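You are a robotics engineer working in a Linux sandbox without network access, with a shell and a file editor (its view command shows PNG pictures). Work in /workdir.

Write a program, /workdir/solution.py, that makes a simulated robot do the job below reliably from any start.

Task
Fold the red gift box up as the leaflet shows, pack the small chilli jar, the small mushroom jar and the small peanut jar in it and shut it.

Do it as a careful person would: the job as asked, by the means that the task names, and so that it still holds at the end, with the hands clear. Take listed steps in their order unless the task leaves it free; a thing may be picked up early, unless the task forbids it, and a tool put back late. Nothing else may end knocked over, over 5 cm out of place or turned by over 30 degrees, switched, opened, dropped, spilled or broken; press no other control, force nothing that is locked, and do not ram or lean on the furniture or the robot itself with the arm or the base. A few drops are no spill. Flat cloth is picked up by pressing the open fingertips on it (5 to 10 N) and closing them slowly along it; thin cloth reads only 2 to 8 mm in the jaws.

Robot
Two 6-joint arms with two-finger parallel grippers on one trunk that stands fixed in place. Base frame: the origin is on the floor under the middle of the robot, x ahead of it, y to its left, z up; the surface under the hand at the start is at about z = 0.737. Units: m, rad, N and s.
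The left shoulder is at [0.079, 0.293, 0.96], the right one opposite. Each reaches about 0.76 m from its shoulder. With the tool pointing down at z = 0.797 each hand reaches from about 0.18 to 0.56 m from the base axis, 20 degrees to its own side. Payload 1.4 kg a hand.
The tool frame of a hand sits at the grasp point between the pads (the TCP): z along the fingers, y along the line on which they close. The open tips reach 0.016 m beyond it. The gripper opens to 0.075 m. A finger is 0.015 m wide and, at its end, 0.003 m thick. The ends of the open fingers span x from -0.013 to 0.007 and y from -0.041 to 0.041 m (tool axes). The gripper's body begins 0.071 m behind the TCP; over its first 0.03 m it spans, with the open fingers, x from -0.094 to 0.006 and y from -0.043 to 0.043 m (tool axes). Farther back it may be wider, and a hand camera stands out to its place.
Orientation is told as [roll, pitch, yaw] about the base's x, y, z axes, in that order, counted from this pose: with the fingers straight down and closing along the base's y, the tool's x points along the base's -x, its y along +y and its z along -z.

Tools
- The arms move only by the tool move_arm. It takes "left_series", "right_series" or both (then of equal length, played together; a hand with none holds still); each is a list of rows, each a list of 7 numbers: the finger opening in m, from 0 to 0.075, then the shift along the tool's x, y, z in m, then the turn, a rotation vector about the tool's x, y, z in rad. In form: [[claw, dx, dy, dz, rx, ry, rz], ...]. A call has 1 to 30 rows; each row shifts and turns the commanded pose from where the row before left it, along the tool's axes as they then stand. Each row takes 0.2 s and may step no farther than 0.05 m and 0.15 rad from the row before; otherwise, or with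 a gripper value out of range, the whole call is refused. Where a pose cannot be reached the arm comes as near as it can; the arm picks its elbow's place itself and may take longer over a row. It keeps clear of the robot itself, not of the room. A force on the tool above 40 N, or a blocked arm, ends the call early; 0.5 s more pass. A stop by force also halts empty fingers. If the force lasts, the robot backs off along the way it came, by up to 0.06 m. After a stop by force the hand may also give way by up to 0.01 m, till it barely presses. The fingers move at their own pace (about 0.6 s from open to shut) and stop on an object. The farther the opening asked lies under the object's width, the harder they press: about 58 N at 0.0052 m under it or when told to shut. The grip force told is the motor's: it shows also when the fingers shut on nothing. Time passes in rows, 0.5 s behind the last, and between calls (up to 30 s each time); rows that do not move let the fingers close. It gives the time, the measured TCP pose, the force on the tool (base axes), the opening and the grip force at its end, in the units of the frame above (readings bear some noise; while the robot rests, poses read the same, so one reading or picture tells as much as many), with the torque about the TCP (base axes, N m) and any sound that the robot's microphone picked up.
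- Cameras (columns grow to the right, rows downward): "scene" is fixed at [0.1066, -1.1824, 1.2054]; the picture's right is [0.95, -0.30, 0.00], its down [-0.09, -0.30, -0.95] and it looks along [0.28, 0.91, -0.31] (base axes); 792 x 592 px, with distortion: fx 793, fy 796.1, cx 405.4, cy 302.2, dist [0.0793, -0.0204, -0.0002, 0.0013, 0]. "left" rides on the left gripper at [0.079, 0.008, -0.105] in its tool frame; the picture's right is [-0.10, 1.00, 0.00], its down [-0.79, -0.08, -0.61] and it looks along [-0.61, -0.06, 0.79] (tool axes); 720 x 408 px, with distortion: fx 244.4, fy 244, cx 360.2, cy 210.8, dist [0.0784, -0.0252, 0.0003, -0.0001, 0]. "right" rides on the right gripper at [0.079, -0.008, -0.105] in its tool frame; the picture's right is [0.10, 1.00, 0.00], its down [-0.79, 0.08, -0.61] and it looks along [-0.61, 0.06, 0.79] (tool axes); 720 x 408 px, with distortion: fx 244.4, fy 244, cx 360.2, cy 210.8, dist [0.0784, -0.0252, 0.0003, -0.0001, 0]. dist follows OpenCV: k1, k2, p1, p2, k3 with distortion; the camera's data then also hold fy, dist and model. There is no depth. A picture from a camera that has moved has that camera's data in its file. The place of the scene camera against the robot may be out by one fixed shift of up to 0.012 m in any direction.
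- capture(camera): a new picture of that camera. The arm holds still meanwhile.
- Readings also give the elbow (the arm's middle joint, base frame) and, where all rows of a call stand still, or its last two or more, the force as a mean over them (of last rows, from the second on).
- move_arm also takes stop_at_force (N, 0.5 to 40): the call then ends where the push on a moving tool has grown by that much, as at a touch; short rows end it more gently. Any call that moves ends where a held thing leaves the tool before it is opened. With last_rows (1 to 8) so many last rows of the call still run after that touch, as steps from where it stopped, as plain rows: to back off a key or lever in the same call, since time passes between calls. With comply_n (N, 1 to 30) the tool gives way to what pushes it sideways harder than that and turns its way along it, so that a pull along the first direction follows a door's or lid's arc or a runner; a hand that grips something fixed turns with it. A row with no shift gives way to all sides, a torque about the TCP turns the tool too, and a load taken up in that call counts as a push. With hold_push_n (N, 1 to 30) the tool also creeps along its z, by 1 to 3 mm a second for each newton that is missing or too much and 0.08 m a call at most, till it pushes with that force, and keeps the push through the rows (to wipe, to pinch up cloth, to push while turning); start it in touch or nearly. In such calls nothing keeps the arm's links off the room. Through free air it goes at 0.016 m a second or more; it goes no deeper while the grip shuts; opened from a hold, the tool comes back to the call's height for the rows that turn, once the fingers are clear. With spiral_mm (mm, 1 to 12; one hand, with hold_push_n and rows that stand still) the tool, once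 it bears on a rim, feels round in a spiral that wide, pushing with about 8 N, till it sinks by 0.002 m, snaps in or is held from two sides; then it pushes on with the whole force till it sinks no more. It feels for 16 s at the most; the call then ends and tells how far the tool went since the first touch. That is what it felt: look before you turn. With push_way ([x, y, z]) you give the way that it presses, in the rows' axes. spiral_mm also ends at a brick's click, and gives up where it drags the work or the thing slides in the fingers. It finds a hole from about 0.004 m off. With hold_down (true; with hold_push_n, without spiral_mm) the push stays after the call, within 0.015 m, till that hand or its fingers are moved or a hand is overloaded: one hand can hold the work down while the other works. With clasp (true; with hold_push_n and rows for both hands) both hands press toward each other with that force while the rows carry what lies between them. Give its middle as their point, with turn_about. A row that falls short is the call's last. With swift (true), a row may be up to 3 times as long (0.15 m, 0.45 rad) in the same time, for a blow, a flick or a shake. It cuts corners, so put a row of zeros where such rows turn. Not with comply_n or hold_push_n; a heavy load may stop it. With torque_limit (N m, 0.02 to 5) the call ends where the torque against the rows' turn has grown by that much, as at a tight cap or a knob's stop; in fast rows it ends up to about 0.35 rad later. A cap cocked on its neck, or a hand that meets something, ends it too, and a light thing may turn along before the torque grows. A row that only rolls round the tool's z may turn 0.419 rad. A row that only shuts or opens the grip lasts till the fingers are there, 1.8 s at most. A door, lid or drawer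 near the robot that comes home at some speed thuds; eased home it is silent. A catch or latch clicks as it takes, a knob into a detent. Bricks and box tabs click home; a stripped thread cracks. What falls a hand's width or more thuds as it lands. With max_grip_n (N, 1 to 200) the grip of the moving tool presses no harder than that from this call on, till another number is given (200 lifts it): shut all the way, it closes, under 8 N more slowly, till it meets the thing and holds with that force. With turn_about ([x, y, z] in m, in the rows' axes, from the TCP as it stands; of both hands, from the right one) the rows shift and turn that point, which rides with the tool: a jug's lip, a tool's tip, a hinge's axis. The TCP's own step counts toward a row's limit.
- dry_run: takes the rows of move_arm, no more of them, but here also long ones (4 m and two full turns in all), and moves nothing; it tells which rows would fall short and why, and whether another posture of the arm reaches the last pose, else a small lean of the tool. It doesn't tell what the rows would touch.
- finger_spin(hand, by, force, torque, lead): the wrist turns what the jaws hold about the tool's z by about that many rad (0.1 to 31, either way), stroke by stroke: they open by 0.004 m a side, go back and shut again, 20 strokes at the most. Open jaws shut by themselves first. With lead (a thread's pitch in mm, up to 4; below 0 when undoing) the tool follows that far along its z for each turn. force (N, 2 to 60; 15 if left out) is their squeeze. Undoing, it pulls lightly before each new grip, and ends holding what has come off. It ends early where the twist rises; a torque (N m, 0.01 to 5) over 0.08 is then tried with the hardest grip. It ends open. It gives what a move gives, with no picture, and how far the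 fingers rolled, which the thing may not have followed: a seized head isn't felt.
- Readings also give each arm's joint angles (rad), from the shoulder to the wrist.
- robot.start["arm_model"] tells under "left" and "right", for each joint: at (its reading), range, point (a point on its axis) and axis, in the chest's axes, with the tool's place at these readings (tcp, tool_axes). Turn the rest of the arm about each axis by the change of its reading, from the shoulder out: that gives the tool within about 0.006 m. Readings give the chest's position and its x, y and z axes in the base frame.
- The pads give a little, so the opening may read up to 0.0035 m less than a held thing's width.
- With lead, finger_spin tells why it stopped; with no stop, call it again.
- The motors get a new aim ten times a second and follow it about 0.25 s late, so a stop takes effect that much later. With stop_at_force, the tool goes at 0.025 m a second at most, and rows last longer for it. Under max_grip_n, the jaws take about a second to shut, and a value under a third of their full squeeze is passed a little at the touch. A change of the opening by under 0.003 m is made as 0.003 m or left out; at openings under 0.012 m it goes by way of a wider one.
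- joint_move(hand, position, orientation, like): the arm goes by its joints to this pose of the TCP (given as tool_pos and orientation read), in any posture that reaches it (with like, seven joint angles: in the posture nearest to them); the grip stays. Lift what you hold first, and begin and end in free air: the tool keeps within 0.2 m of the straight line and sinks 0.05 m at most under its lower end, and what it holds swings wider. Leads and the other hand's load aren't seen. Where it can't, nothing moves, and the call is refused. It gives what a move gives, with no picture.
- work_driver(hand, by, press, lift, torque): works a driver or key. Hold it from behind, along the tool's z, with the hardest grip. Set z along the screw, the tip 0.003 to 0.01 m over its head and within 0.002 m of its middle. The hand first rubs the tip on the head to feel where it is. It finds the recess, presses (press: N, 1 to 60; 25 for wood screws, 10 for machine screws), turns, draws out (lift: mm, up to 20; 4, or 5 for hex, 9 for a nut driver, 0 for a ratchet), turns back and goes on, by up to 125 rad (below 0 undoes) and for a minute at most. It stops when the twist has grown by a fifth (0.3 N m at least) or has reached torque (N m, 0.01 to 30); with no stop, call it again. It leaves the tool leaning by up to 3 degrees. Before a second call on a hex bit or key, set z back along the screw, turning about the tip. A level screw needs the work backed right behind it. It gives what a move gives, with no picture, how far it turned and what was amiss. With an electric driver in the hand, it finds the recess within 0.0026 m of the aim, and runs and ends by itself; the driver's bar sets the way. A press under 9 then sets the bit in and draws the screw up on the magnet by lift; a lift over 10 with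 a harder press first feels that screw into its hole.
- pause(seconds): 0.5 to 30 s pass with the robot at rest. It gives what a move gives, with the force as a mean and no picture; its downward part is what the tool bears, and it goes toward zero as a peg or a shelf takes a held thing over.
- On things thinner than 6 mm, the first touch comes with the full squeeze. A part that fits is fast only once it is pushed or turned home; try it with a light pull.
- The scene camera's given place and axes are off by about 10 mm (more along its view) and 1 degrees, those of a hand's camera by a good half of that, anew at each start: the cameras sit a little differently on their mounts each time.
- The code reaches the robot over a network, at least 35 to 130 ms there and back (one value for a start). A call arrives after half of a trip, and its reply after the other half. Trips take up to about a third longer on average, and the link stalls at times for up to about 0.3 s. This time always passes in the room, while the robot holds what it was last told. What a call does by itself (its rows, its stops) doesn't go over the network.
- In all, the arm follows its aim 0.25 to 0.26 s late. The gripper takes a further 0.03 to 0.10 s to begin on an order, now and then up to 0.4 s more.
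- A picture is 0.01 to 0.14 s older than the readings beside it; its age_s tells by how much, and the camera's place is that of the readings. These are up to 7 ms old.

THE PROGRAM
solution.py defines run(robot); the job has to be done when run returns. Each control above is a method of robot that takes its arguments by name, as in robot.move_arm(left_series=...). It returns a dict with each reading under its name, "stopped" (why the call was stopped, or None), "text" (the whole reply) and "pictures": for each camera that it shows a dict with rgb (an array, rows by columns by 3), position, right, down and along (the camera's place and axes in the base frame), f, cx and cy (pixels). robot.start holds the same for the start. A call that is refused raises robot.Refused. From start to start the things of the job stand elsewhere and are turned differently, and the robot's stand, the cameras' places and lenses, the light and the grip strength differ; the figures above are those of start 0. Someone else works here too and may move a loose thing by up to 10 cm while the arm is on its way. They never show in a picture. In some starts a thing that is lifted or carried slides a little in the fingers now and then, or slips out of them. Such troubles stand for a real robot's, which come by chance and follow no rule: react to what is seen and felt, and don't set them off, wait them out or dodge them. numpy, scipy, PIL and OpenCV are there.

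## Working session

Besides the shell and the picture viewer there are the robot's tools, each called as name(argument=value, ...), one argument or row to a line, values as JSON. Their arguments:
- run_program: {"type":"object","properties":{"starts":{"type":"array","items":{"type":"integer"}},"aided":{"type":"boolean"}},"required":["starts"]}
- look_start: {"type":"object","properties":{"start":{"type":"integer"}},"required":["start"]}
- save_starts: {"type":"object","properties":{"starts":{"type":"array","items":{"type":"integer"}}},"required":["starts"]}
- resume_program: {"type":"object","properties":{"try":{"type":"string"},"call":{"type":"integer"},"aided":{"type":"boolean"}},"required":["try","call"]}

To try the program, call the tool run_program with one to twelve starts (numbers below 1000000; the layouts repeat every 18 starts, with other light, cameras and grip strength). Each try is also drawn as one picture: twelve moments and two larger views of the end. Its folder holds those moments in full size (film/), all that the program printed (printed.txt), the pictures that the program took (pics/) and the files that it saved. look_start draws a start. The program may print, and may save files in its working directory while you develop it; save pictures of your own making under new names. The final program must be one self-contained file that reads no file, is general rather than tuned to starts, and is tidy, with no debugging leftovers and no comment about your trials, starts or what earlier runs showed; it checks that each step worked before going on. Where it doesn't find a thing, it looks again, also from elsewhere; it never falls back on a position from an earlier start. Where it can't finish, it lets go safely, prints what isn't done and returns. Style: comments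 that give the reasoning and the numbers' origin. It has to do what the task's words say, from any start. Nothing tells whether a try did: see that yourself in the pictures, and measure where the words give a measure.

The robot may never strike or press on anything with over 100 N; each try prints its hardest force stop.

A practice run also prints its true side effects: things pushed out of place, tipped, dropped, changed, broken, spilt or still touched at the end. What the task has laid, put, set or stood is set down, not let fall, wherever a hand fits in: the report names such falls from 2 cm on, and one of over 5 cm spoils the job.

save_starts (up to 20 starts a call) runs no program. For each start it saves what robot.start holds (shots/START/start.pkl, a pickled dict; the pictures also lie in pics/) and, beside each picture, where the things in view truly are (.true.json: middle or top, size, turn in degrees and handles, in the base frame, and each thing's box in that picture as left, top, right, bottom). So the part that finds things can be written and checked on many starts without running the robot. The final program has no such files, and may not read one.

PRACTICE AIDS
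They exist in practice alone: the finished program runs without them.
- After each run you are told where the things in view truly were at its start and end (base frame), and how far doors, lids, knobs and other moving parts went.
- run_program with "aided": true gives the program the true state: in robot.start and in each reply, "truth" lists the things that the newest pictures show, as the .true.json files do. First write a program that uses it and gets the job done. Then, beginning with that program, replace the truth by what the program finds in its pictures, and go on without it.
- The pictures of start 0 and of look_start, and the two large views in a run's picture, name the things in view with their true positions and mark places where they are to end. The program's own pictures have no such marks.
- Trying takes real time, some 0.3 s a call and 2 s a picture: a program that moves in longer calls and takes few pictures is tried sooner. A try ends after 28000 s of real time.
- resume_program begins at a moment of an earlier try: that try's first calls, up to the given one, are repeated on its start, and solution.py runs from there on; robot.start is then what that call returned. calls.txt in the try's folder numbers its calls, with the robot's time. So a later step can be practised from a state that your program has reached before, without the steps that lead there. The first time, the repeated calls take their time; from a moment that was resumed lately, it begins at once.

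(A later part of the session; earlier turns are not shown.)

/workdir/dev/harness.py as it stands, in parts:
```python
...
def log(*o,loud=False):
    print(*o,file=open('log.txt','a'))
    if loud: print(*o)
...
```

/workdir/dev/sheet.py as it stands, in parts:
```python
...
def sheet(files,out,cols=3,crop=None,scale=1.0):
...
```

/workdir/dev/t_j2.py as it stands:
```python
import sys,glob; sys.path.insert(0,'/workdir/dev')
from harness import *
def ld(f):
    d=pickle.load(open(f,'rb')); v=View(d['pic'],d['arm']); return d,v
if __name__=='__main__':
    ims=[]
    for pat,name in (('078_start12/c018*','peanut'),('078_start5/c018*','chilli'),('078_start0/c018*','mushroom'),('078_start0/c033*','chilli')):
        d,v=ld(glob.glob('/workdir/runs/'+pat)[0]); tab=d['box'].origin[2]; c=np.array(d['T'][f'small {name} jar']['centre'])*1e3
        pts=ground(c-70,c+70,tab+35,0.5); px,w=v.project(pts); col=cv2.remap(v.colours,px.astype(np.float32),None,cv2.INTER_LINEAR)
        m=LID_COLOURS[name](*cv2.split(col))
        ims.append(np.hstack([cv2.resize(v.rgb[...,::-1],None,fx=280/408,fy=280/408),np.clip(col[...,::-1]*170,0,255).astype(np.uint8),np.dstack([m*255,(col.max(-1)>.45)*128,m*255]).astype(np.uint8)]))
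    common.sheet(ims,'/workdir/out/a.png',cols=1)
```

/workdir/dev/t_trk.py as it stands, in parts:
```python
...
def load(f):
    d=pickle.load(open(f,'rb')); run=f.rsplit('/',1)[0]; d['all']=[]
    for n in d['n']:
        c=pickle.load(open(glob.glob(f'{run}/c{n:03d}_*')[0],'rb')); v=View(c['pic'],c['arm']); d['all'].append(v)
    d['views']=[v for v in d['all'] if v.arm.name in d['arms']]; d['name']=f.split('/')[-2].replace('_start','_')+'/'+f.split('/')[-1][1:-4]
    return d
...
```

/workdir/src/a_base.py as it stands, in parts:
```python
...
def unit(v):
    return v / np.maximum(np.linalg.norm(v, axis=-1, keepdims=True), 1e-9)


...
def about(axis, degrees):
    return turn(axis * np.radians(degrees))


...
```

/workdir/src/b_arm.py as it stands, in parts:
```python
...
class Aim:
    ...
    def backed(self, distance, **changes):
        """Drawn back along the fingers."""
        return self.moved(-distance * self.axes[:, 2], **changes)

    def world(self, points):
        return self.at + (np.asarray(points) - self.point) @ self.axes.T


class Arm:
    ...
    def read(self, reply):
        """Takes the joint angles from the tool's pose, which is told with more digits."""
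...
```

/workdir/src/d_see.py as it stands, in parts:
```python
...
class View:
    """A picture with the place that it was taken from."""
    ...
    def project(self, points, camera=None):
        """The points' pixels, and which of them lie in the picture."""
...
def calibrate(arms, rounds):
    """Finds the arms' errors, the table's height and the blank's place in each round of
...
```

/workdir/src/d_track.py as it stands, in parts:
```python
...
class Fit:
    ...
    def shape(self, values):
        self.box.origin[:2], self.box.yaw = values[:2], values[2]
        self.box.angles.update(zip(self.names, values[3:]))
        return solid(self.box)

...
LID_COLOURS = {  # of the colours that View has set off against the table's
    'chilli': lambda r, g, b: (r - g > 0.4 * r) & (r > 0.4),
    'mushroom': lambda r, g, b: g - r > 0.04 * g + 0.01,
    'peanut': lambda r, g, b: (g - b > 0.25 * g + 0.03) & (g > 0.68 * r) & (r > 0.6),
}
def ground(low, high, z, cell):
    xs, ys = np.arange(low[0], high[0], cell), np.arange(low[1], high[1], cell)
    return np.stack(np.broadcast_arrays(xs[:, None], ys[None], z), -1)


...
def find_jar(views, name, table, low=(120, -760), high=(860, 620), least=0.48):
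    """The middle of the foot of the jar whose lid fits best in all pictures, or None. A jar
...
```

```bash
cd /workdir; grep -E "^jars|jar seen|gauge|survey" runs/090_start*/log.txt runs/08[6-9]*/log.txt | cut -c6-150; cat dev/t_j.py
```

```text
090_start19/log.txt:15 survey 10 1.8 Le(5,9,3)F(-0,-0,0) Re(1,12,4)F(-1,-0,2)
090_start19/log.txt:gauge [ 4.8  4.3 -0.2] 0.7
090_start19/log.txt:jars c(375,353)e(1,0) m(732,126)e(2,-1) p(440,-329)e(-2,-0)
090_start19/log.txt:18 jar seen [0.4 1.7 0. ] Le(-0,1,-0)F(-0,-0,1)
090_start19/log.txt:32 jar seen [ 0.  -1.6  0. ] Re(0,-2,1)F(0,1,-1)
090_start19/log.txt:47 jar seen [-0.1 -3.1  0. ] Le(-2,1,2)F(1,0,-0)
090_start19/log.txt:108 survey 10 2.5 Le(2,-2,-1)F(-0,1,1) Re(2,-0,-0)F(-0,0,-1) box(0,-0,1,0,0)
090_start19/log.txt:gauge [ 5.2  3.6 -1.3] 0.6
090_start19/log.txt:510 jar seen [ 3.9 -2.1  0. ] Re(-1,1,1)F(2,-1,-3)
090_start19/log.txt:528 jar seen [10.2  2.4  0. ] Le(0,-1,1)F(2,1,-2)
090_start19/log.txt:546 jar seen [-2.8 -0.7  0. ] Le(1,0,3)F(0,-0,-1)
090_start28/log.txt:15 survey 10 1.9 Le(-20,11,-2)F(0,-0,0) Re(-13,-8,-1)F(0,0,0)
090_start28/log.txt:gauge [-16.2   6.7   3.3] 0.7
090_start28/log.txt:jars c(651,385)e(1,1) m(522,452)e(2,3) p(456,-253)e(-0,-1)
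090_start28/log.txt:18 jar seen [ 3.2 -0.9  0. ] Re(-0,0,2)F(1,0,-2)
090_start28/log.txt:82 survey 10 7.3 Le(1,-2,-0)F(-0,1,1) Re(1,2,-2)F(0,-2,1) box(-0,0,0,-0,0)
090_start28/log.txt:gauge [-14.6   4.6   2.9] 0.8
090_start28/log.txt:395 jar seen [14.7 -2.4  0. ] Re(1,0,1)F(0,-0,-0)
090_start29/log.txt:15 survey 9 1.5 Le(-10,7,0)F(-0,-0,1) Re(-2,-6,3)F(-1,0,2)
090_start29/log.txt:gauge [-8.4 -0.3  0.6] 0.4
090_start29/log.txt:jars c(436,193)e(1,1) m(652,85)e(3,-1) p(319,-527)e(-0,-2)
090_start29/log.txt:18 jar seen None Le(1,0,1)F(0,-0,-1)
090_start29/log.txt:jars c(418,281)e(3,2) m(653,86)e(4,0) p(320,-525)e(1,-0)
090_start29/log.txt:38 jar seen [-1.6 -1.   0. ] Le(1,-1,1)F(0,0,-1)
090_start29/log.txt:53 jar seen [-4.1 -1.3  0. ] Le(-0,1,4)F(1,-0,-1)
090_start29/log.txt:120 survey 10 2.1 Le(3,-1,1)F(-1,-0,-1) Re(2,3,-3)F(-0,-2,2) box(-0,-2,0,0,0)
090_start29/log.txt:gauge [-9.   0.4  0.5] 0.0
090_start35/log.txt:15 survey 8 1.4 Le(11,4,3)F(1,0,-1) Re(11,26,5)F(0,-0,0)
090_start35/log.txt:gauge [13.4  3.6 -2. ] 1.0
090_start35/log.txt:jars c(248,203)e(-2,2) m(448,52)e(1,1) p(339,-464)e(4,-3)
090_start35/log.txt:18 jar seen [1.4 1.2 0. ] Le(-1,0,-0)F(0,0,1)
090_start35/log.txt:33 jar seen [-1.8 -0.2  0. ] Le(-0,-1,2)F(1,-0,-1)
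090_start35/log.txt:95 survey 10 2.1 Le(2,-0,-5)F(-0,1,1) Re(1,2,-4)F(0,-2,2) box(0,-1,2,0,0)
090_start35/log.txt:gauge [10.4  4.7 -3.6] 0.9
086_start19/log.txt:15 survey 10 1.7 Le(5,8,3)F(-0,-0,1) Re(0,11,4)F(-0,-0,1)
086_start19/log.txt:gauge [ 5.   3.7 -0.4] 0.6
086_start19/log.txt:jars c(376,354)e(1,1) m(734,125)e(3,-1) p(440,-330)e(-2,0)
086_start19/log.txt:18 jar seen [0.1 1.4 0. ] Le(0,2,0)F(0,-0,-0)
086_start19/log.txt:32 jar seen [ 1.6 -1.9  0. ] Re(0,-2,1)F(0,1,-1)
086_start19/log.txt:47 jar seen [-3.  -3.1  0. ] Le(-0,-0,2)F(1,0,-0)
086_start19/log.txt:108 survey 10 2.9 Le(2,-2,-1)F(-0,1,1) Re(2,-0,-0)F(-0,0,-1) box(-0,-0,1,-0,0)
086_start19/log.txt:gauge [ 5.9  3.3 -1.1] 0.6
086_start27/log.txt:15 survey 9 1.4 Le(2,-2,3)F(0,0,-0) Re(-0,-2,2)F(0,0,-0)
086_start27/log.txt:gauge [-2.4 -0.8  1.1] -0.2
086_start27/log.txt:jars c(496,196)e(-0,1) m(587,55)e(1,1) p(448,-626)e(0,-0)
086_start27/log.txt:18 jar seen [0.1 1.2 0. ] Le(-0,0,3)F(1,-0,-1)
086_start27/log.txt:33 jar seen [-1.8 -0.5  0. ] Le(1,-1,4)F(0,0,-1)
086_start27/log.txt:97 survey 10 1.8 Le(3,-0,-4)F(-0,0,0) Re(4,3,-2)F(-0,-1,0) box(-0,-1,1,0,0)
086_start27/log.txt:gauge [-1.8  0.   0.3] -0.2
086_start28/log.txt:15 survey 10 2.0 Le(-20,11,-2)F(-0,-0,1) Re(-12,-9,-2)F(-0,0,1)
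086_start28/log.txt:gauge [-15.9   6.8   3. ] 0.7
086_start28/log.txt:jars c(652,386)e(1,2) m(522,452)e(2,3) p(456,-253)e(-0,-1)
086_start28/log.txt:18 jar seen [ 4.  -1.3  0. ] Re(-0,-1,1)F(0,1,-1)
086_start28/log.txt:82 survey 10 7.4 Le(0,-0,-2)F(0,0,1) Re(0,-0,-2)F(0,-0,0) box(0,0,0,-0,0)
086_start28/log.txt:gauge [-14.4   4.9   2.5] 0.9
086_start29/log.txt:15 survey 9 1.4 Le(-10,7,1)F(-0,-0,1) Re(-2,-5,3)F(-0,-0,1)
086_start29/log.txt:gauge [-8.7  0.1  0.9] 0.4
086_start29/log.txt:jars c(436,193)e(1,1) m(652,86)e(3,-1) p(318,-527)e(-1,-2)
086_start29/log.txt:18 jar seen [-0.9  0.5  0. ] Le(1,0,2)F(0,0,-1)
086_start29/log.txt:33 jar seen [-3.  -1.3  0. ] Le(-1,1,3)F(1,-0,-1)
086_start29/log.txt:98 survey 9 2.1 Le(1,-1,-2)F(-0,1,0) Re(1,0,-2)F(-0,1,-1) box(-0,-1,0,0,0)
086_start29/log.txt:gauge [-9.4  0.2  0.6] 0.3
086_start34/log.txt:15 survey 9 1.6 Le(-8,7,-0)F(0,-0,-0) Re(-3,0,2)F(-1,-0,1)
086_start34/log.txt:gauge [-6.1  0.1  1.2] 0.4
086_start34/log.txt:jars c(404,139)e(-0,0) m(493,148)e(2,0) p(482,-421)e(-2,0)
086_start34/log.txt:18 jar seen [-1.7 -0.   0. ] Le(0,-0,1)F(1,-0,-1)
086_start34/log.txt:33 jar seen [-2.1 -1.7  0. ] Le(2,2,2)F(0,-0,-1)
086_start34/log.txt:97 survey 10 1.8 Le(2,-2,-2)F(-0,1,0) Re(1,2,-3)F(0,-1,1)
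086_start34/log.txt:gauge [-7.2  0.4  0.6] 0.3
086_start35/log.txt:15 survey 8 1.7 Le(11,4,3)F(1,0,-1) Re(11,25,5)F(0,-0,0)
086_start35/log.txt:gauge [13.2  3.7 -2.4] 1.0
086_start35/log.txt:jars c(248,203)e(-2,1) m(448,52)e(1,1) p(335,-465)e(-0,-3)
086_start35/log.txt:21 jar seen None Le(-0,1,1)F(-0,-0,-0)
087_start19/log.txt:15 survey 10 1.8 Le(5,9,3)F(-0,-0,0) Re(1,12,4)F(-1,-0,2)
087_start19/log.txt:gauge [ 4.8  4.3 -0.2] 0.7
087_start19/log.txt:jars c(375,353)e(1,0) m(732,126)e(2,-1) p(440,-329)e(-2,-0)
087_start19/log.txt:18 jar seen [0.6 1.  0. ] Le(0,1,-0)F(-0,-0,1)
087_start19/log.txt:32 jar seen [-0.4 -1.9  0. ] Re(-0,-3,1)F(0,1,-1)
087_start19/log.txt:47 jar seen [-0.7 -2.5  0. ] Le(-2,1,2)F(1,0,-0)
087_start19/log.txt:105 survey 10 2.3 Le(-1,-1,-3)F(0,1,2) Re(5,1,2)F(-1,0,-1) box(-0,0,1,0,0)
087_start19/log.txt:gauge [ 5.9  3.2 -0.9] 0.5
087_start27/log.txt:15 survey 9 1.6 Le(-1,0,2)F(-0,-0,1) Re(-1,-2,2)F(0,0,0)
087_start27/log.txt:gauge [-2.9  0.2  1.6] -0.1
087_start27/log.txt:jars c(495,198)e(-1,1) m(586,57)e(1,1) p(446,-625)e(-2,-0)
087_start27/log.txt:18 jar seen [2.2 0.6 0. ] Le(1,1,3)F(1,-0,-2)
087_start27/log.txt:33 jar seen [ 3.7 -2.2  0. ] Le(1,-1,3)F(0,0,-1)
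087_start27/log.txt:97 survey 10 1.8 Le(2,0,-2)F(-0,-0,-0) Re(3,1,-4)F(-0,-1,2) box(-1,-0,1,-0,0)
087_start27/log.txt:gauge [-1.9  0.4  0.5] 0.0
087_start28/log.txt:15 survey 10 1.9 Le(-20,11,-2)F(0,0,-0) Re(-13,-9,-0)F(0,0,0)
087_start28/log.txt:gauge [-16.    6.5   3.6] 0.7
087_start28/log.txt:jars c(652,386)e(1,2) m(522,452)e(2,3) p(456,-253)e(-1,-1)
087_start28/log.txt:18 jar seen [ 3.7 -1.2  0. ] Re(-1,-1,2)F(1,1,-1)
087_start28/log.txt:83 survey 10 7.2 Le(1,-0,0)F(-0,-0,-1) Re(0,0,-2)F(-0,-0,1)
087_start28/log.txt:gauge [-14.8   4.4   2.4] 0.8
087_start29/log.txt:15 survey 9 1.7 Le(-9,6,1)F(0,-0,0) Re(-2,-5,2)F(-1,0,2)
087_start29/log.txt:gauge [-7.7 -0.3  0.8] 0.3
087_start29/log.txt:jars c(437,192)e(0,1) m(654,85)e(4,-1) p(318,-527)e(-1,-2)
087_start29/log.txt:18 jar seen None Le(2,1,2)F(1,-0,-2)
087_start29/log.txt:jars c(379,148)e(-0,1) m(653,87)e(3,1) p(319,-525)e(-0,-0)
087_start29/log.txt:38 jar seen [ 0.7 -3.   0. ] Le(0,-1,1)F(1,0,-1)
087_start29/log.txt:53 jar seen [-4.7 -2.8  0. ] Le(0,1,3)F(1,-0,-1)
087_start29/log.txt:118 survey 9 1.8 Le(-2,0,-1)F(0,-1,-1) Re(1,4,-2)F(-0,-1,1) box(1,-2,0,0,0)
087_start29/log.txt:gauge [-9.6  0.5  0.7] 0.1
087_start34/log.txt:15 survey 9 1.7 Le(-9,6,0)F(0,0,0) Re(-3,-0,2)F(-1,-0,2)
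087_start34/log.txt:gauge [-6.4  0.3  1.8] 0.3
087_start34/log.txt:jars c(404,139)e(-0,0) m(493,148)e(2,-0) p(481,-421)e(-2,0)
087_start34/log.txt:18 jar seen [-0.8  0.6  0. ] Le(0,0,1)F(0,-0,-0)
087_start34/log.txt:33 jar seen [-2.5 -0.2  0. ] Le(2,2,3)F(0,-0,-1)
087_start34/log.txt:97 survey 10 1.6 Le(1,-1,-4)F(-0,1,1) Re(1,2,-3)F(0,-1,1) box(0,-0,1,-0,0)
087_start34/log.txt:gauge [-7.3  0.4  0.3] 0.4
087_start35/log.txt:15 survey 8 1.7 Le(12,4,3)F(0,0,-0) Re(10,25,5)F(1,-0,-0)
087_start35/log.txt:gauge [12.9  3.7 -1.8] 1.0
087_start35/log.txt:jars c(248,203)e(-2,2) m(447,52)e(1,1) p(338,-465)e(4,-4)
087_start35/log.txt:18 jar seen [1.5 1.9 0. ] Le(-1,0,-0)F(0,0,1)
087_start35/log.txt:33 jar seen [-1.2 -0.7  0. ] Le(0,-0,1)F(0,-0,-1)
087_start35/log.txt:95 survey 10 2.6 Le(2,0,-4)F(-0,1,1) Re(2,3,-5)F(-0,-2,2) box(0,-1,2,-0,0)
087_start35/log.txt:gauge [10.2  4.9 -3.6] 1.1
089_start27/log.txt:437 jar seen [7.4 4.2 0. ] Re(28,25,-2)F(-2,-8,-6)
import sys; sys.path.insert(0,'/workdir/dev')
from t_trk import *
run=sys.argv[1]; name=sys.argv[2]; V=[]
for n in sys.argv[3:]:
    c=pickle.load(open(glob.glob(f'runs/{run}*/c{int(n):03d}_*')[0],'rb')); V.append(View(c['pic'],c['arm']))
z=c['box'].origin[2]; print('true',np.array(c['T'][f'small {name} jar']['centre'])*1e3)
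for vs in [V]+[[v] for v in V]:
    p=find_jar(vs,name,z,least=0); print(p,round(float(find_jar.score.max()),2))
common.sheet([v.rgb[...,::-1] for v in V if v.arm.name=='left'],'/workdir/out/a.png',cols=2)
```

```bash
cd /workdir; ls runs/090_start28 | grep -E "^c4[012]" | tr '\n' ' '; N=$(ls runs/090_start28 | grep -E "^c(40[5-9]|41|42[0-5])" | cut -c2-4 | tr '\n' ' '); for j in chilli mushroom peanut; do python3 dev/t_j.py 090_start28 $j $N | head -8; done
```

```text
c403_left_pack-jars.pkl c404_right_pack-jars.pkl c406_left_pack-jars.pkl c407_right_pack-jars.pkl c409_left_pack-jars.pkl c410_right_pack-jars.pkl c412_left_pack-jars.pkl c413_right_pack-jars.pkl c415_left_pack-jars.pkl c416_right_pack-jars.pkl c418_left_pack-jars.pkl c419_right_pack-jars.pkl c421_left_pack-jars.pkl c422_right_pack-jars.pkl c424_left_pack-jars.pkl c425_right_pack-jars.pkl c426_scene_pack-jars.pkl true [670. 375. 764.]
[645.  382.1 746.9] 0.43
[347.5 102.9 746.9] 0.32
[398.2 143.6 746.9] 0.44
[644.3 384.2 746.9] 0.55
[790.8  98.8 746.9] 0.29
[346.3  98.9 746.9] 0.31
[351.  -98.9 746.9] 0.41
true [540. 442. 764.]
[523.2 453.1 746.9] 0.78
[512.8 464.7 746.9] 0.27
[ 127.8 -752.2  746.9] 0.0
[520.1 450.8 746.9] 0.8
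[ 127.8 -752.2  746.9] 0.0
[519.3 490.1 746.9] 0.02
[ 127.8 -752.2  746.9] 0.0
true [ 552. -344.  764.]
[ 537.7 -337.3  746.9] 0.51
[ 547.  -301.6  746.9] 0.09
[ 535.8 -334.4  746.9] 0.47
[ 853.2 -299.7  746.9] 0.25
[ 537.2 -338.5  746.9] 0.5
[358.9  38.3 746.9] 0.05
[ 127.8 -752.2  746.9] 0.0
```

View /workdir/out/a.png

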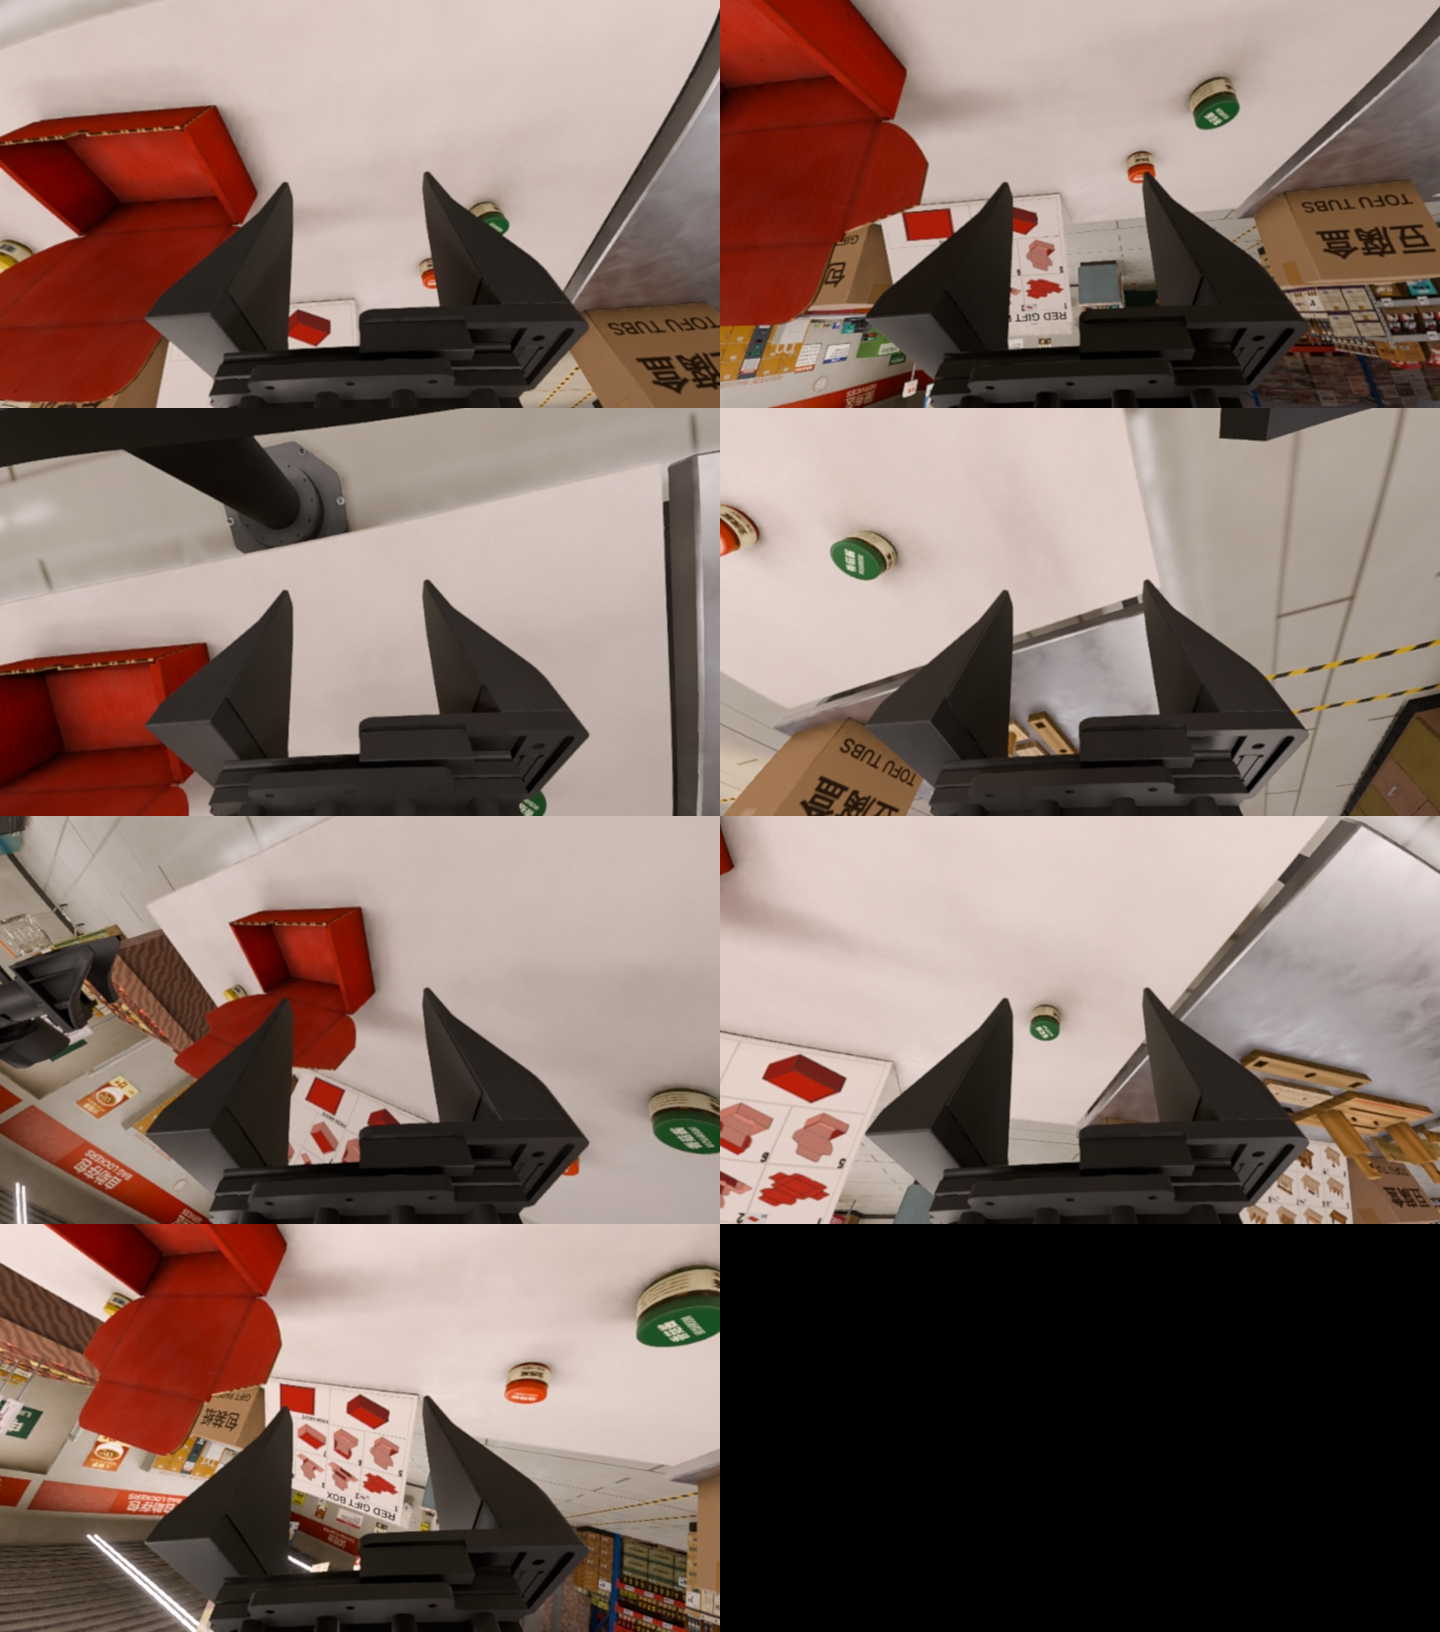

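```bash
cd /workdir; cat src/d_see.py | sed -n 1,75p; cat > dev/t_jc.py <<'E'
import sys,re; sys.path.insert(0,'/workdir/dev')
from t_trk import *
L=[]
for f in sorted(glob.glob('runs/0[89]*/log.txt')):
    for l in open(f):
        m=re.match(r'(\d+) jar seen',l)
        if m:
            g=glob.glob(f[:-7]+f'c{int(m[1]):03d}_*')
            if g: L.append(g[0])
pickle.dump(L,open('out/close.pkl','wb')); print(len(L))
sel=[f for f in L if '090' in f or '081_start3' in f][:18]
common.sheet([cv2.resize(pickle.load(open(f,'rb'))['pic']['rgb'][60:330,225:495,::-1],(240,240)) for f in sel],'/workdir/out/a.png',cols=6); print([f[5:22] for f in sel])
E
python3 dev/t_jc.py
```

```text
from c_box import *
# ------------------------------------------------------------------------------------------
# Seeing the flat blank, and finding the arms' errors by it
# ------------------------------------------------------------------------------------------


class View:
    """A picture with the place that it was taken from."""

    def __init__(self, picture, arm=None):
        self.rgb, self.arm = picture['rgb'], arm
        self.focal, self.middle = vec(picture['f'], picture['fy']), vec(picture['cx'], picture['cy'])
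        self.distortion = picture['dist']
        self.q = arm.q if arm else None
        self.camera = self.camera_with(arm.errors) if arm else camera_of(picture)

    @cached_property
    def colours(self):
        """The picture as shares of the table's colour, which takes out the light's own."""
        rgb = cv2.GaussianBlur(self.rgb.astype(np.float32), (0, 0), 0.8)
        pale = (rgb.min(-1) > 0.55 * rgb.max(-1)) & (rgb[..., 1] > 0.6 * np.percentile(rgb[..., 1], 90))
        return rgb / (np.median(rgb[pale], 0) if pale.any() else 160)

    def mount_with(self, errors):
        return self.arm.mount[0] + errors[12:15], turn(errors[15:18]) @ self.arm.mount[1]

    def camera_with(self, errors):
        place, axes = self.arm.pose(self.q, errors)[:2]
        centre, view = self.mount_with(errors)
        return place + axes @ centre, axes @ view

    def project(self, points, camera=None):
        """The points' pixels, and which of them lie in the picture."""
        centre, axes = camera or self.camera
        own = (points - centre) @ axes
        x, y = (own[..., i] / np.maximum(own[..., 2], 1.0) for i in (0, 1))
        k1, k2, p1, p2, k3 = self.distortion
        square = np.minimum(x * x + y * y, 2.8)  # farther out the lens model folds back
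        gain = 1 + square * (k1 + square * (k2 + square * k3))
        pixels = np.stack([x * gain + 2 * p1 * x * y + p2 * (square + 2 * x * x),
                           y * gain + 2 * p2 * x * y + p1 * (square + 2 * y * y)], -1)
        pixels = pixels * self.focal + self.middle
        within = np.all((pixels > 4) & (pixels < np.array(self.rgb.shape[1::-1]) - 5), -1)
        return pixels, within & (own[..., 2] > 20) & (square < 2.8)


def sample(image, pixels):
    return map_coordinates(image, [pixels[..., 1], pixels[..., 0]], order=1, mode='nearest')


def redness(rgb):
    """Above 0.4 on the card under any light, below 0.2 on the table and the fingers."""
    rgb = cv2.GaussianBlur(rgb.astype(np.float32), (0, 0), 0.8)
    return (rgb[..., 0] - rgb[..., 1]) / (rgb[..., 0] + 15)


def search_blank(view, table):
    """The rough place of the flat blank: its shape is slid and turned over the picture as seen
    from above. Dark pixels are the robot's, and count neither for nor against."""
    cell, reach = 8.0, 42
    xs, ys = np.arange(-250, 950, cell), np.arange(-700, 700, cell)
    ground = np.stack(np.broadcast_arrays(xs[None], ys[:, None], table + CARD), -1)
    pixels, within = view.project(ground)
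    red = sample(redness(view.rgb), pixels) > 0.35
    bright = sample(view.rgb[..., 1], pixels) > 90
    votes = (within * (1.0 * red - (bright & ~red))).astype(np.float32)
    best = (-np.inf,)
    for yaw in range(-60, 61, 4):
        shape = np.zeros((2 * reach + 1,) * 2, np.float32)
        for corners in [FLOOR] + [panel.corners for panel in PANELS.values()]:
            cells = corners @ about(Z, yaw)[:2, :2].T / cell + reach
            cv2.fillPoly(shape, [np.round(cells).astype(np.int32)], 1.0)
        shape = 2 * shape - cv2.dilate(shape, np.ones((5, 5)))
        _, score, _, (i, j) = cv2.minMaxLoc(cv2.matchTemplate(votes, shape, cv2.TM_CCORR))
        best = max(best, (score, xs[i + reach], ys[j + reach], yaw))
70
['081_start3/c018_r', '081_start3/c032_l', '081_start3/c047_l', '081_start3/c461_r', '081_start3/c479_l', '081_start3/c497_l', '081_start3/c516_l', '090_start19/c018_', '090_start19/c032_', '090_start19/c047_', '090_start19/c510_', '090_start19/c528_', '090_start19/c546_', '090_start28/c018_', '090_start28/c395_', '090_start29/c018_', '090_start29/c038_', '090_start29/c053_']
```

View /workdir/out/a.png

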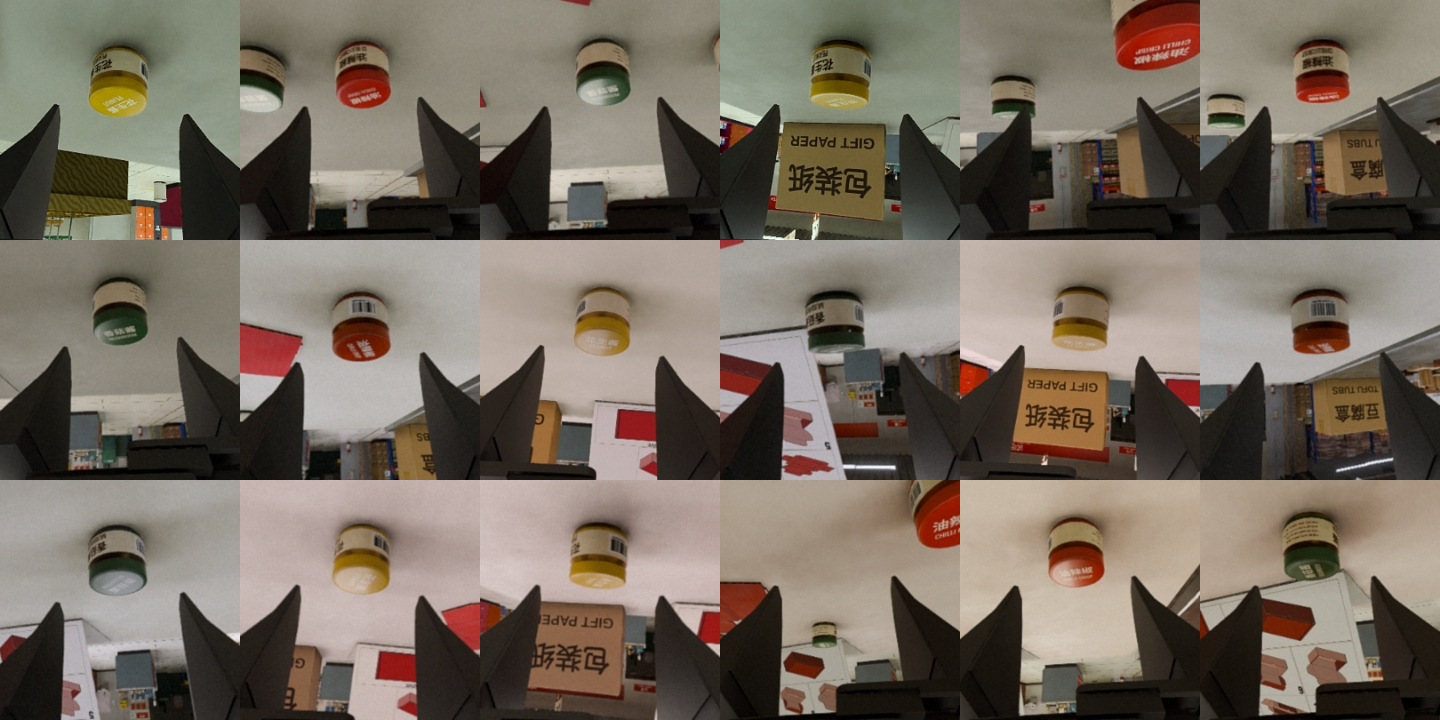

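```bash
cd /workdir; sed -n 76,181p src/d_see.py; ls dev; ls shots | wc -l
```

```text
    return Box(best[1], best[2], table, best[3])


def sight_blank(view, box):
    """Fits the blank's outline to the picture's edges, beginning where `box` lies.

    Returns the camera's place and axes in the box's frame with the weights that say how well
    they are known, or None if the outline does not fit."""
    centre, axes = box.own(view.camera[0]), box.axes.T @ view.camera[1]
    rgb = cv2.GaussianBlur(view.rgb.astype(np.float32), (0, 0), 0.8)
    red, green = rgb[..., 0] - rgb[..., 1], rgb[..., 1]
    along = np.cross(OUTLINE_NORMALS, Z)
    for reach in (24, 16, 10, 6, 4, 3, 3):  # pixels to either side of the outline
        pixels, found = view.project(OUTLINE, (centre, axes))
        normals = unit(view.project(OUTLINE + along, (centre, axes))[0] - pixels)[:, ::-1] * (1, -1)
        offsets = np.arange(-reach - 5, reach + 5.1, 0.5)
        lines = pixels[:, None] + normals[:, None] * offsets[:, None]
        reds, greens = sample(red, lines), sample(green, lines)
        # An edge of the blank is a drop in red with the bright table beyond it.
        drop = ((reds[:, 8:-12] - reds[:, 12:-8]) * (greens[:, 20:] > 80)
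                * (reds[:, 20:] < 0.45 * reds[:, :-20]))
        peak, index = drop[:, 1:-1].argmax(1) + 1, np.arange(len(drop))
        a, b, c = (drop[index, peak + k] for k in (-1, 0, 1))
        found &= b > 25
        fine = np.clip(0.25 * (a - c) / np.minimum(a - 2 * b + c, -1e-6), -0.5, 0.5)
        edges = pixels + normals * (offsets[peak + 10] + fine)[:, None]

        def misses(change):
            camera = centre + change[:3], turn(change[3:]) @ axes
            return ((edges - view.project(OUTLINE, camera)[0]) * normals).sum(1) * found

        for width in (reach, reach / 5, reach / 5, reach / 5):
            miss = misses(np.zeros(6))
            jacobian = np.stack([(miss - misses(d)) / 1e-4 for d in np.eye(6) * 1e-4], 1)
            weighted = jacobian.T / (1 + (miss / width) ** 2)
            known = weighted @ jacobian + np.diag([20.0 ** -2] * 3 + [0.1 ** -2] * 3)
            change = np.linalg.solve(known, weighted @ miss)
            centre, axes = centre + change[:3], turn(change[3:]) @ axes
    good = found & (np.abs(miss) < 1.0)
    if good.sum() < 70 or good.sum() < 0.8 * found.sum():
        return None
    # The joints' play adds 0.5 mm and 1.5 mrad to what the picture leaves open.
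    spread = np.linalg.inv(known) + np.diag([0.5] * 3 + [0.0015] * 3) ** 2
    return centre, axes, np.linalg.cholesky(np.linalg.inv(spread)).T


def fingertip_pixels(views):
    """The ends of the open fingers: they stay dark in the red channel while all else changes."""
    (left, top), zoom = np.round(views[0].middle - (110, 60)).astype(int), 4
    patch = np.percentile([view.rgb[top:top + 90, left:left + 220, 0] for view in views], 75, 0)
    patch = cv2.resize(patch.astype(np.float32), None, fx=zoom, fy=zoom,
                       interpolation=cv2.INTER_CUBIC)
    tips = []
    for first in (0, 110 * zoom):
        half = patch[:, first:first + 110 * zoom]
        dark = half < np.percentile(half, [3, 60]).mean()
        _, labels, stats, _ = cv2.connectedComponentsWithStats(dark.astype(np.uint8))
        rows, columns = np.nonzero(labels == 1 + stats[1:, cv2.CC_STAT_AREA].argmax())
        end = rows < rows.min() + 10
        tips.append((vec(columns[end].mean() + first, rows[end].mean()) + 0.5) / zoom - 0.5)
    return np.array(tips) + (left, top)


# The points of the open fingers that fingertip_pixels marks, in the tool frame.
FINGERTIPS = np.array([(5.7, -39.1, 13.6), (5.7, 39.1, 13.6)])


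def calibrate(arms, rounds):
    """Finds the arms' errors, the table's height and the blank's place in each round of
    sightings. A round is a list of (view, sighting), taken while the blank lay still.

    Returns the blank of the last round and that round's worst misfit, in standard deviations."""
    tips = {}
    for arm in arms:
        views = [view for sights in rounds for view, _ in sights if view.arm is arm]
        tips[arm] = views[0], fingertip_pixels(views)
    count = len(ERROR_SIZES)
    guess = [arm.errors / ERROR_SIZES for arm in arms] + [[TABLE_GUESS]]
    for (view, (centre, axes, _)), *_ in rounds:
        frame = view.camera[1] @ axes.T
        guess.append([*(view.camera[0] - frame @ centre)[:2],
                      np.degrees(np.arctan2(frame[1, 0], frame[0, 0]))])

    def unpack(values):
        errors = dict(zip(arms, values[:2 * count].reshape(2, count) * ERROR_SIZES))
        places = values[2 * count + 1:].reshape(-1, 3)
        return errors, [Box(x, y, values[2 * count], yaw) for x, y, yaw in places]

    def misfits(values):
        errors, boxes = unpack(values)
        parts = [values[:2 * count]]
        for arm, (view, pixels) in tips.items():
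            off = view.project(FINGERTIPS, view.mount_with(errors[arm]))[0] - pixels
            parts.append(off.ravel() / 0.3)
        for box, sights in zip(boxes, rounds):
            for view, (centre, axes, weights) in sights:
                place, frame = view.camera_with(errors[view.arm])
                parts.append(weights @ np.r_[centre - box.own(place),
                                             turn_vector(axes @ frame.T @ box.axes)])
        return np.concatenate(parts)

    fit = least_squares(misfits, np.concatenate(guess), max_nfev=5)
    errors, boxes = unpack(fit.x)
    for arm in arms:
        arm.errors = errors[arm]
    return boxes[-1], np.abs(fit.fun[-6 * len(rounds[-1]):]).max()
__pycache__
chk.py
common.py
ed.py
fit0.py
fit1.py
fit2.py
fit3.py
fit4.py
fit5.py
geo.py
harness.py
kin.py
lg.sh
lib0.py
off.py
p.py
sheet.py
t.py
t2.py
t_1.py
t_bp.py
t_cal.py
t_cov.py
t_ev.py
t_j.py
t_j2.py
t_j3.py
t_j4.py
t_jar.py
t_jc.py
t_lay.py
t_sh.py
t_sv.py
t_top.py
t_trk.py
v.py
x.py
18
```

```bash
cd /workdir; cat dev/t_j4.py; cat > dev/t_c28.py <<'E'
import sys; sys.path.insert(0,'/workdir/dev')
from harness import *
import d_see
j=pickle.load(open(sys.argv[1],'rb'))
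o=d_see.least_squares
def ls(*a,**k):
    f=o(*a,**k); np.set_printoptions(precision=1); print(f.fun[:36].reshape(2,18)); print(f.fun[36:44]); print(f.fun[44:].reshape(-1,6).T); return f
d_see.least_squares=ls
print([v.arm.name[0] for r in j['rounds'] for v,_ in r])
calibrate(j['arms'],j['rounds'])
E
python3 dev/t_c28.py runs/090_start28/s82.pkl
```

```text
from t_j2 import *
ims=[]
for run,ns in (('080_start2',(411,414,417,420,2,5)),('079_start12',(2,5,8,14)),('080_start0',(18,)),('080_start5',(33,))):
    ss=sorted(glob.glob(f'/workdir/runs/{run}/s*.pkl'),key=lambda f:int(f.split('/s')[-1][:-4])); g=pickle.load(open(ss[1],'rb'))['gauge']; mine=lambda p:g[1].world(g[0].own(np.array(p)*1e3))
    for n in ns:
        d,v=ld(glob.glob(f'/workdir/runs/{run}/c{n:03d}*')[0]); c=mine(d['T']['small mushroom jar']['centre'])
        pts=ground(c-55,c+54.9,g[1].origin[2]+37,0.7); px,w=v.project(pts); col=cv2.remap(v.colours,px.astype(np.float32),None,cv2.INTER_LINEAR); r,gg,b=cv2.split(col)
        ims.append(np.vstack([np.clip(col[...,::-1]*170,0,255).astype(np.uint8),cv2.applyColorMap(np.clip((gg-r)/(gg+.2)*1275,0,255).astype(np.uint8),cv2.COLORMAP_JET)]))
common.sheet(ims,'/workdir/out/a.png',cols=6)
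['l', 'r', 'l', 'r', 'l', 'r', 'l', 'r', 'l', 'r', 'l', 'r', 'l', 'r', 'l', 'r', 'l', 'r', 'l', 'r']
[[-0.5  0.4 -0.4  1.9 -0.2 -0.7  0.5  0.4 -0.   1.2 -0.5  0.3 -1.   0.6  0.1 -0.2 -0.1 -1. ]
 [ 0.1  0.6  0.3  0.3 -0.7  0.9 -0.5 -0.4  0.  -0.3 -2.5  0.1 -0.  -0.1  0.4 -0.5 -0.4 -0.5]]
[-0.5  0.8  0.2  0.6  0.4  0.6 -0.2 -0.1]
[[-0.2 -2.1  0.7 -0.5  1.1 -0.5  0.8 -0.9  0.8 -0.   0.6  1.1  2.3  1.6 -7.3  1.5  0.2 -0.6  1.4 -0.6]
 [-0.6 -0.9  0.7  0.5 -0.7  0.7 -0.1 -0.2  1.7 -0.7  0.8 -1.   2.4 -1.3 -0.   0.6 -0.9  0.7 -0.7 -0.5]
 [ 1.2  1.   1.1  1.4  0.4 -0.  -0.3 -0.5 -1.  -0.1 -2.   0.3 -0.3  0.1  0.5 -1.8  0.3 -0.8  0.3  0.2]
 [-1.4  0.2 -0.4  1.4  0.7 -0.2  2.   0.2 -2.4  0.2  0.2 -0.2 -0.7  0.8  0.1 -1.   1.  -0.3  0.9  0.1]
 [ 0.2  0.1 -1.2 -1.2 -0.1  0.4 -0.  -0.4  0.9  0.5 -1.4 -0.6 -0.5  0.5  0.8  0.7  0.6  0.3 -1.  -0.5]
 [ 0.7 -0.8  1.   0.8 -1.   0.7 -0.9  0.8  1.2  0.4  0.3 -0.4 -0.2 -0.2 -1.1  0.   0.2 -0.8 -1.4  0.3]]
```

```bash
cd /workdir; cat > dev/jset.py <<'E'
import sys,re,glob; sys.path.insert(0,'/workdir/dev')
from harness import *
S=[]
for d in sorted(glob.glob('/workdir/runs/0[789]*')):
    ss=sorted(glob.glob(d+'/s*.pkl'),key=lambda f:int(f.split('/s')[-1][:-4]))
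    st=None
    for f in ss[::-1]:
        try: st=pickle.load(open(f,'rb'))
        except Exception: continue
        if 'gauge' in st: break
    if not st or 'gauge' not in st or not os.path.exists(d+'/log.txt'): continue
    g=st['gauge']
    try: z=g[1].origin[2]
    except Exception: continue
    log_=open(d+'/log.txt').read(); close={int(n) for n in re.findall(r'(\d+) jar seen',log_)}
    tr={n for f in glob.glob(d+'/t*.pkl') for n in pickle.load(open(f,'rb'))['n']}
    groups=[]; last=-9
    for f in sorted(glob.glob(d+'/c[0-9]*_*.pkl')):
        n=int(f.split('/c')[-1][:3])
        if 'scene' in f or n in tr or 'jars' not in f: continue
        if n in close or n-last>2 or last in close: groups.append([])
        groups[-1].append(f); last=n
    for G in groups:
        V=[]
        for f in G:
            c=pickle.load(open(f,'rb')); c['arm'].errors=st[c['cam']].errors; V.append(View(c['pic'],c['arm']))
        T={n:vec(*g[1].world(g[0].own(np.array(c['T'][f'small {n} jar']['centre'])*1e3))[:2],z) for n in LID_COLOURS if f'small {n} jar' in c['T']}
        if c['box'] and c['box'].locked: T={n:p for n,p in T.items() if np.abs(c['box'].own(p)[:2]).max()>90}
        aim=c['arm'].aim.backed(-60).at
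        S.append(dict(tag=G[0].split('runs/')[1][:16],V=V,T=T,z=z,aim=vec(*aim[:2],z),box=c['box']))
pickle.dump(S,open('/workdir/out/jset.pkl','wb')); print(Counter(len(s['V']) for s in S))
E
python3 dev/jset.py; cat > dev/jev.py <<'E'
import sys; sys.path.insert(0,'/workdir/dev')
from harness import *
import d_track
S=pickle.load(open('/workdir/out/jset.pkl','rb'))
def multi():
    R=[]; seen=set()
    for s in S:
        key=s['tag'][4:]
        if len(s['V'])<4 or key in seen: continue
        seen.add(key)
        for n,p in s['T'].items():
            q=d_track.find_jar(s['V'],n,s['z'],least=0); sc=d_track.find_jar.score; P=ground((120,-760),(900,700),0,3.)[:sc.shape[0],:sc.shape[1],:2]
            near=np.linalg.norm(P-p[:2],axis=-1)<35; R.append((round(float(sc[near].max()),2),round(float(sc[~near].max()),2),round(float(np.linalg.norm(q-p)),1),n[0],s['tag'],len(s['V'])))
    for n in 'cmp':
        r=[x for x in R if x[3]==n]; print(n,len(r),'true',[x[0] for x in sorted(r)[:6]],np.median([x[0] for x in r]),'false',sorted(x[1] for x in r)[-5:],'err',sorted(x[2] for x in r)[-5:],sorted(r)[0][4])
def close():
    R=[]
    for s in S:
        if len(s['V'])!=1 or not s['T']: continue
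        n=min(s['T'],key=lambda n:np.linalg.norm(s['T'][n]-s['aim'])); p=s['T'][n]
        if np.linalg.norm(p-s['aim'])>20: continue
        q=d_track.find_jar(s['V'],n,s['z'],p-45,p+46,0); R.append((round(float(d_track.find_jar.score.max()),2),round(float((q-p)@unit((p-s['V'][0].camera[0])*(1,1,0))),1),n[0],s['tag'],round(float(np.linalg.norm(p-s['aim'])))))
    for n in 'cmp':
        r=[x for x in R if x[2]==n]; print(n,len(r),'score',[x[0] for x in sorted(r)[:5]],'range err',np.percentile([x[1] for x in r],[0,10,50,90,100]),'aim err',sorted(x[4] for x in r)[-4:])
if __name__=='__main__': close(); multi()
E
time python3 dev/jev.py
```

```text
Counter({1: 86, 10: 34, 4: 10, 14: 3, 8: 2, 16: 1, 12: 1})
c 34 score [0.35, 0.36, 0.36, 0.36, 0.36] range err [-3.  -2.3 -1.4 53.2 54.3] aim err [2, 2, 2, 3]
m 28 score [0.52, 0.57, 0.59, 0.63, 0.64] range err [-6.5 -2.6 -0.3  3.   6. ] aim err [3, 3, 3, 4]
p 19 score [0.42, 0.5, 0.5, 0.51, 0.54] range err [-1.2 -0.7  2.3  5.1 13.4] aim err [2, 2, 2, 4]
c 29 true [0.35, 0.36, 0.42, 0.42, 0.43, 0.53] 0.79 false [0.39, 0.39, 0.42, 0.42, 0.44] err [5.4, 5.5, 6.2, 642.1, 643.9] 086_start35/c032
m 29 true [0.72, 0.75, 0.76, 0.77, 0.77, 0.77] 0.8 false [0.24, 0.27, 0.34, 0.34, 0.36] err [4.2, 4.6, 5.1, 5.4, 5.6] 081_start1/c002_
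p 28 true [0.48, 0.51, 0.51, 0.53, 0.53, 0.55] 0.775 false [0.38, 0.38, 0.39, 0.4, 0.4] err [4.3, 4.7, 4.7, 5.1, 6.6] 081_start17/c002
real	3m19.774s
user	3m14.979s
sys	0m2.885s
```

```bash
cd /workdir; cat > dev/jprof.py <<'E'
from jev import *
import matplotlib; matplotlib.use('Agg'); import matplotlib.pyplot as plt
fig,ax=plt.subplots(3,3,figsize=(14,8))
h=np.arange(-10,52,1.)
for s in S:
    if len(s['V'])!=1 or not s['T']: continue
    n=min(s['T'],key=lambda n:np.linalg.norm(s['T'][n]-s['aim'])); p=s['T'][n]; v=s['V'][0]
    if np.linalg.norm(p-s['aim'])>20: continue
    t=unit((v.camera[0]-p)*(1,1,0)); P=np.array([[p+about(Z,a)@t*23+Z*k for k in h] for a in range(-50,51,5)])
    c=np.median(cv2.remap(v.colours,v.project(P)[0].astype(np.float32),None,cv2.INTER_LINEAR),0); r,g,b=c.T; i='cmp'.index(n[0])
    for k,y in enumerate((c.max(1),(r-g)/(c.max(1)+.05),(g-b)/(c.max(1)+.05))): ax[i,k].plot(h,y,lw=.6); ax[i,k].grid(True); ax[i,k].set_title(n+' '+('max','r-g','g-b')[k])
plt.tight_layout(); plt.savefig('/workdir/out/a.png',dpi=90)
E
cd dev; python3 jprof.py
```

```text
Traceback (most recent call last):
  File "/workdir/dev/jprof.py", line 2, in <module>
    import matplotlib; matplotlib.use('Agg'); import matplotlib.pyplot as plt
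    ^^^^^^^^^^^^^^^^^
ModuleNotFoundError: No module named 'matplotlib'
```

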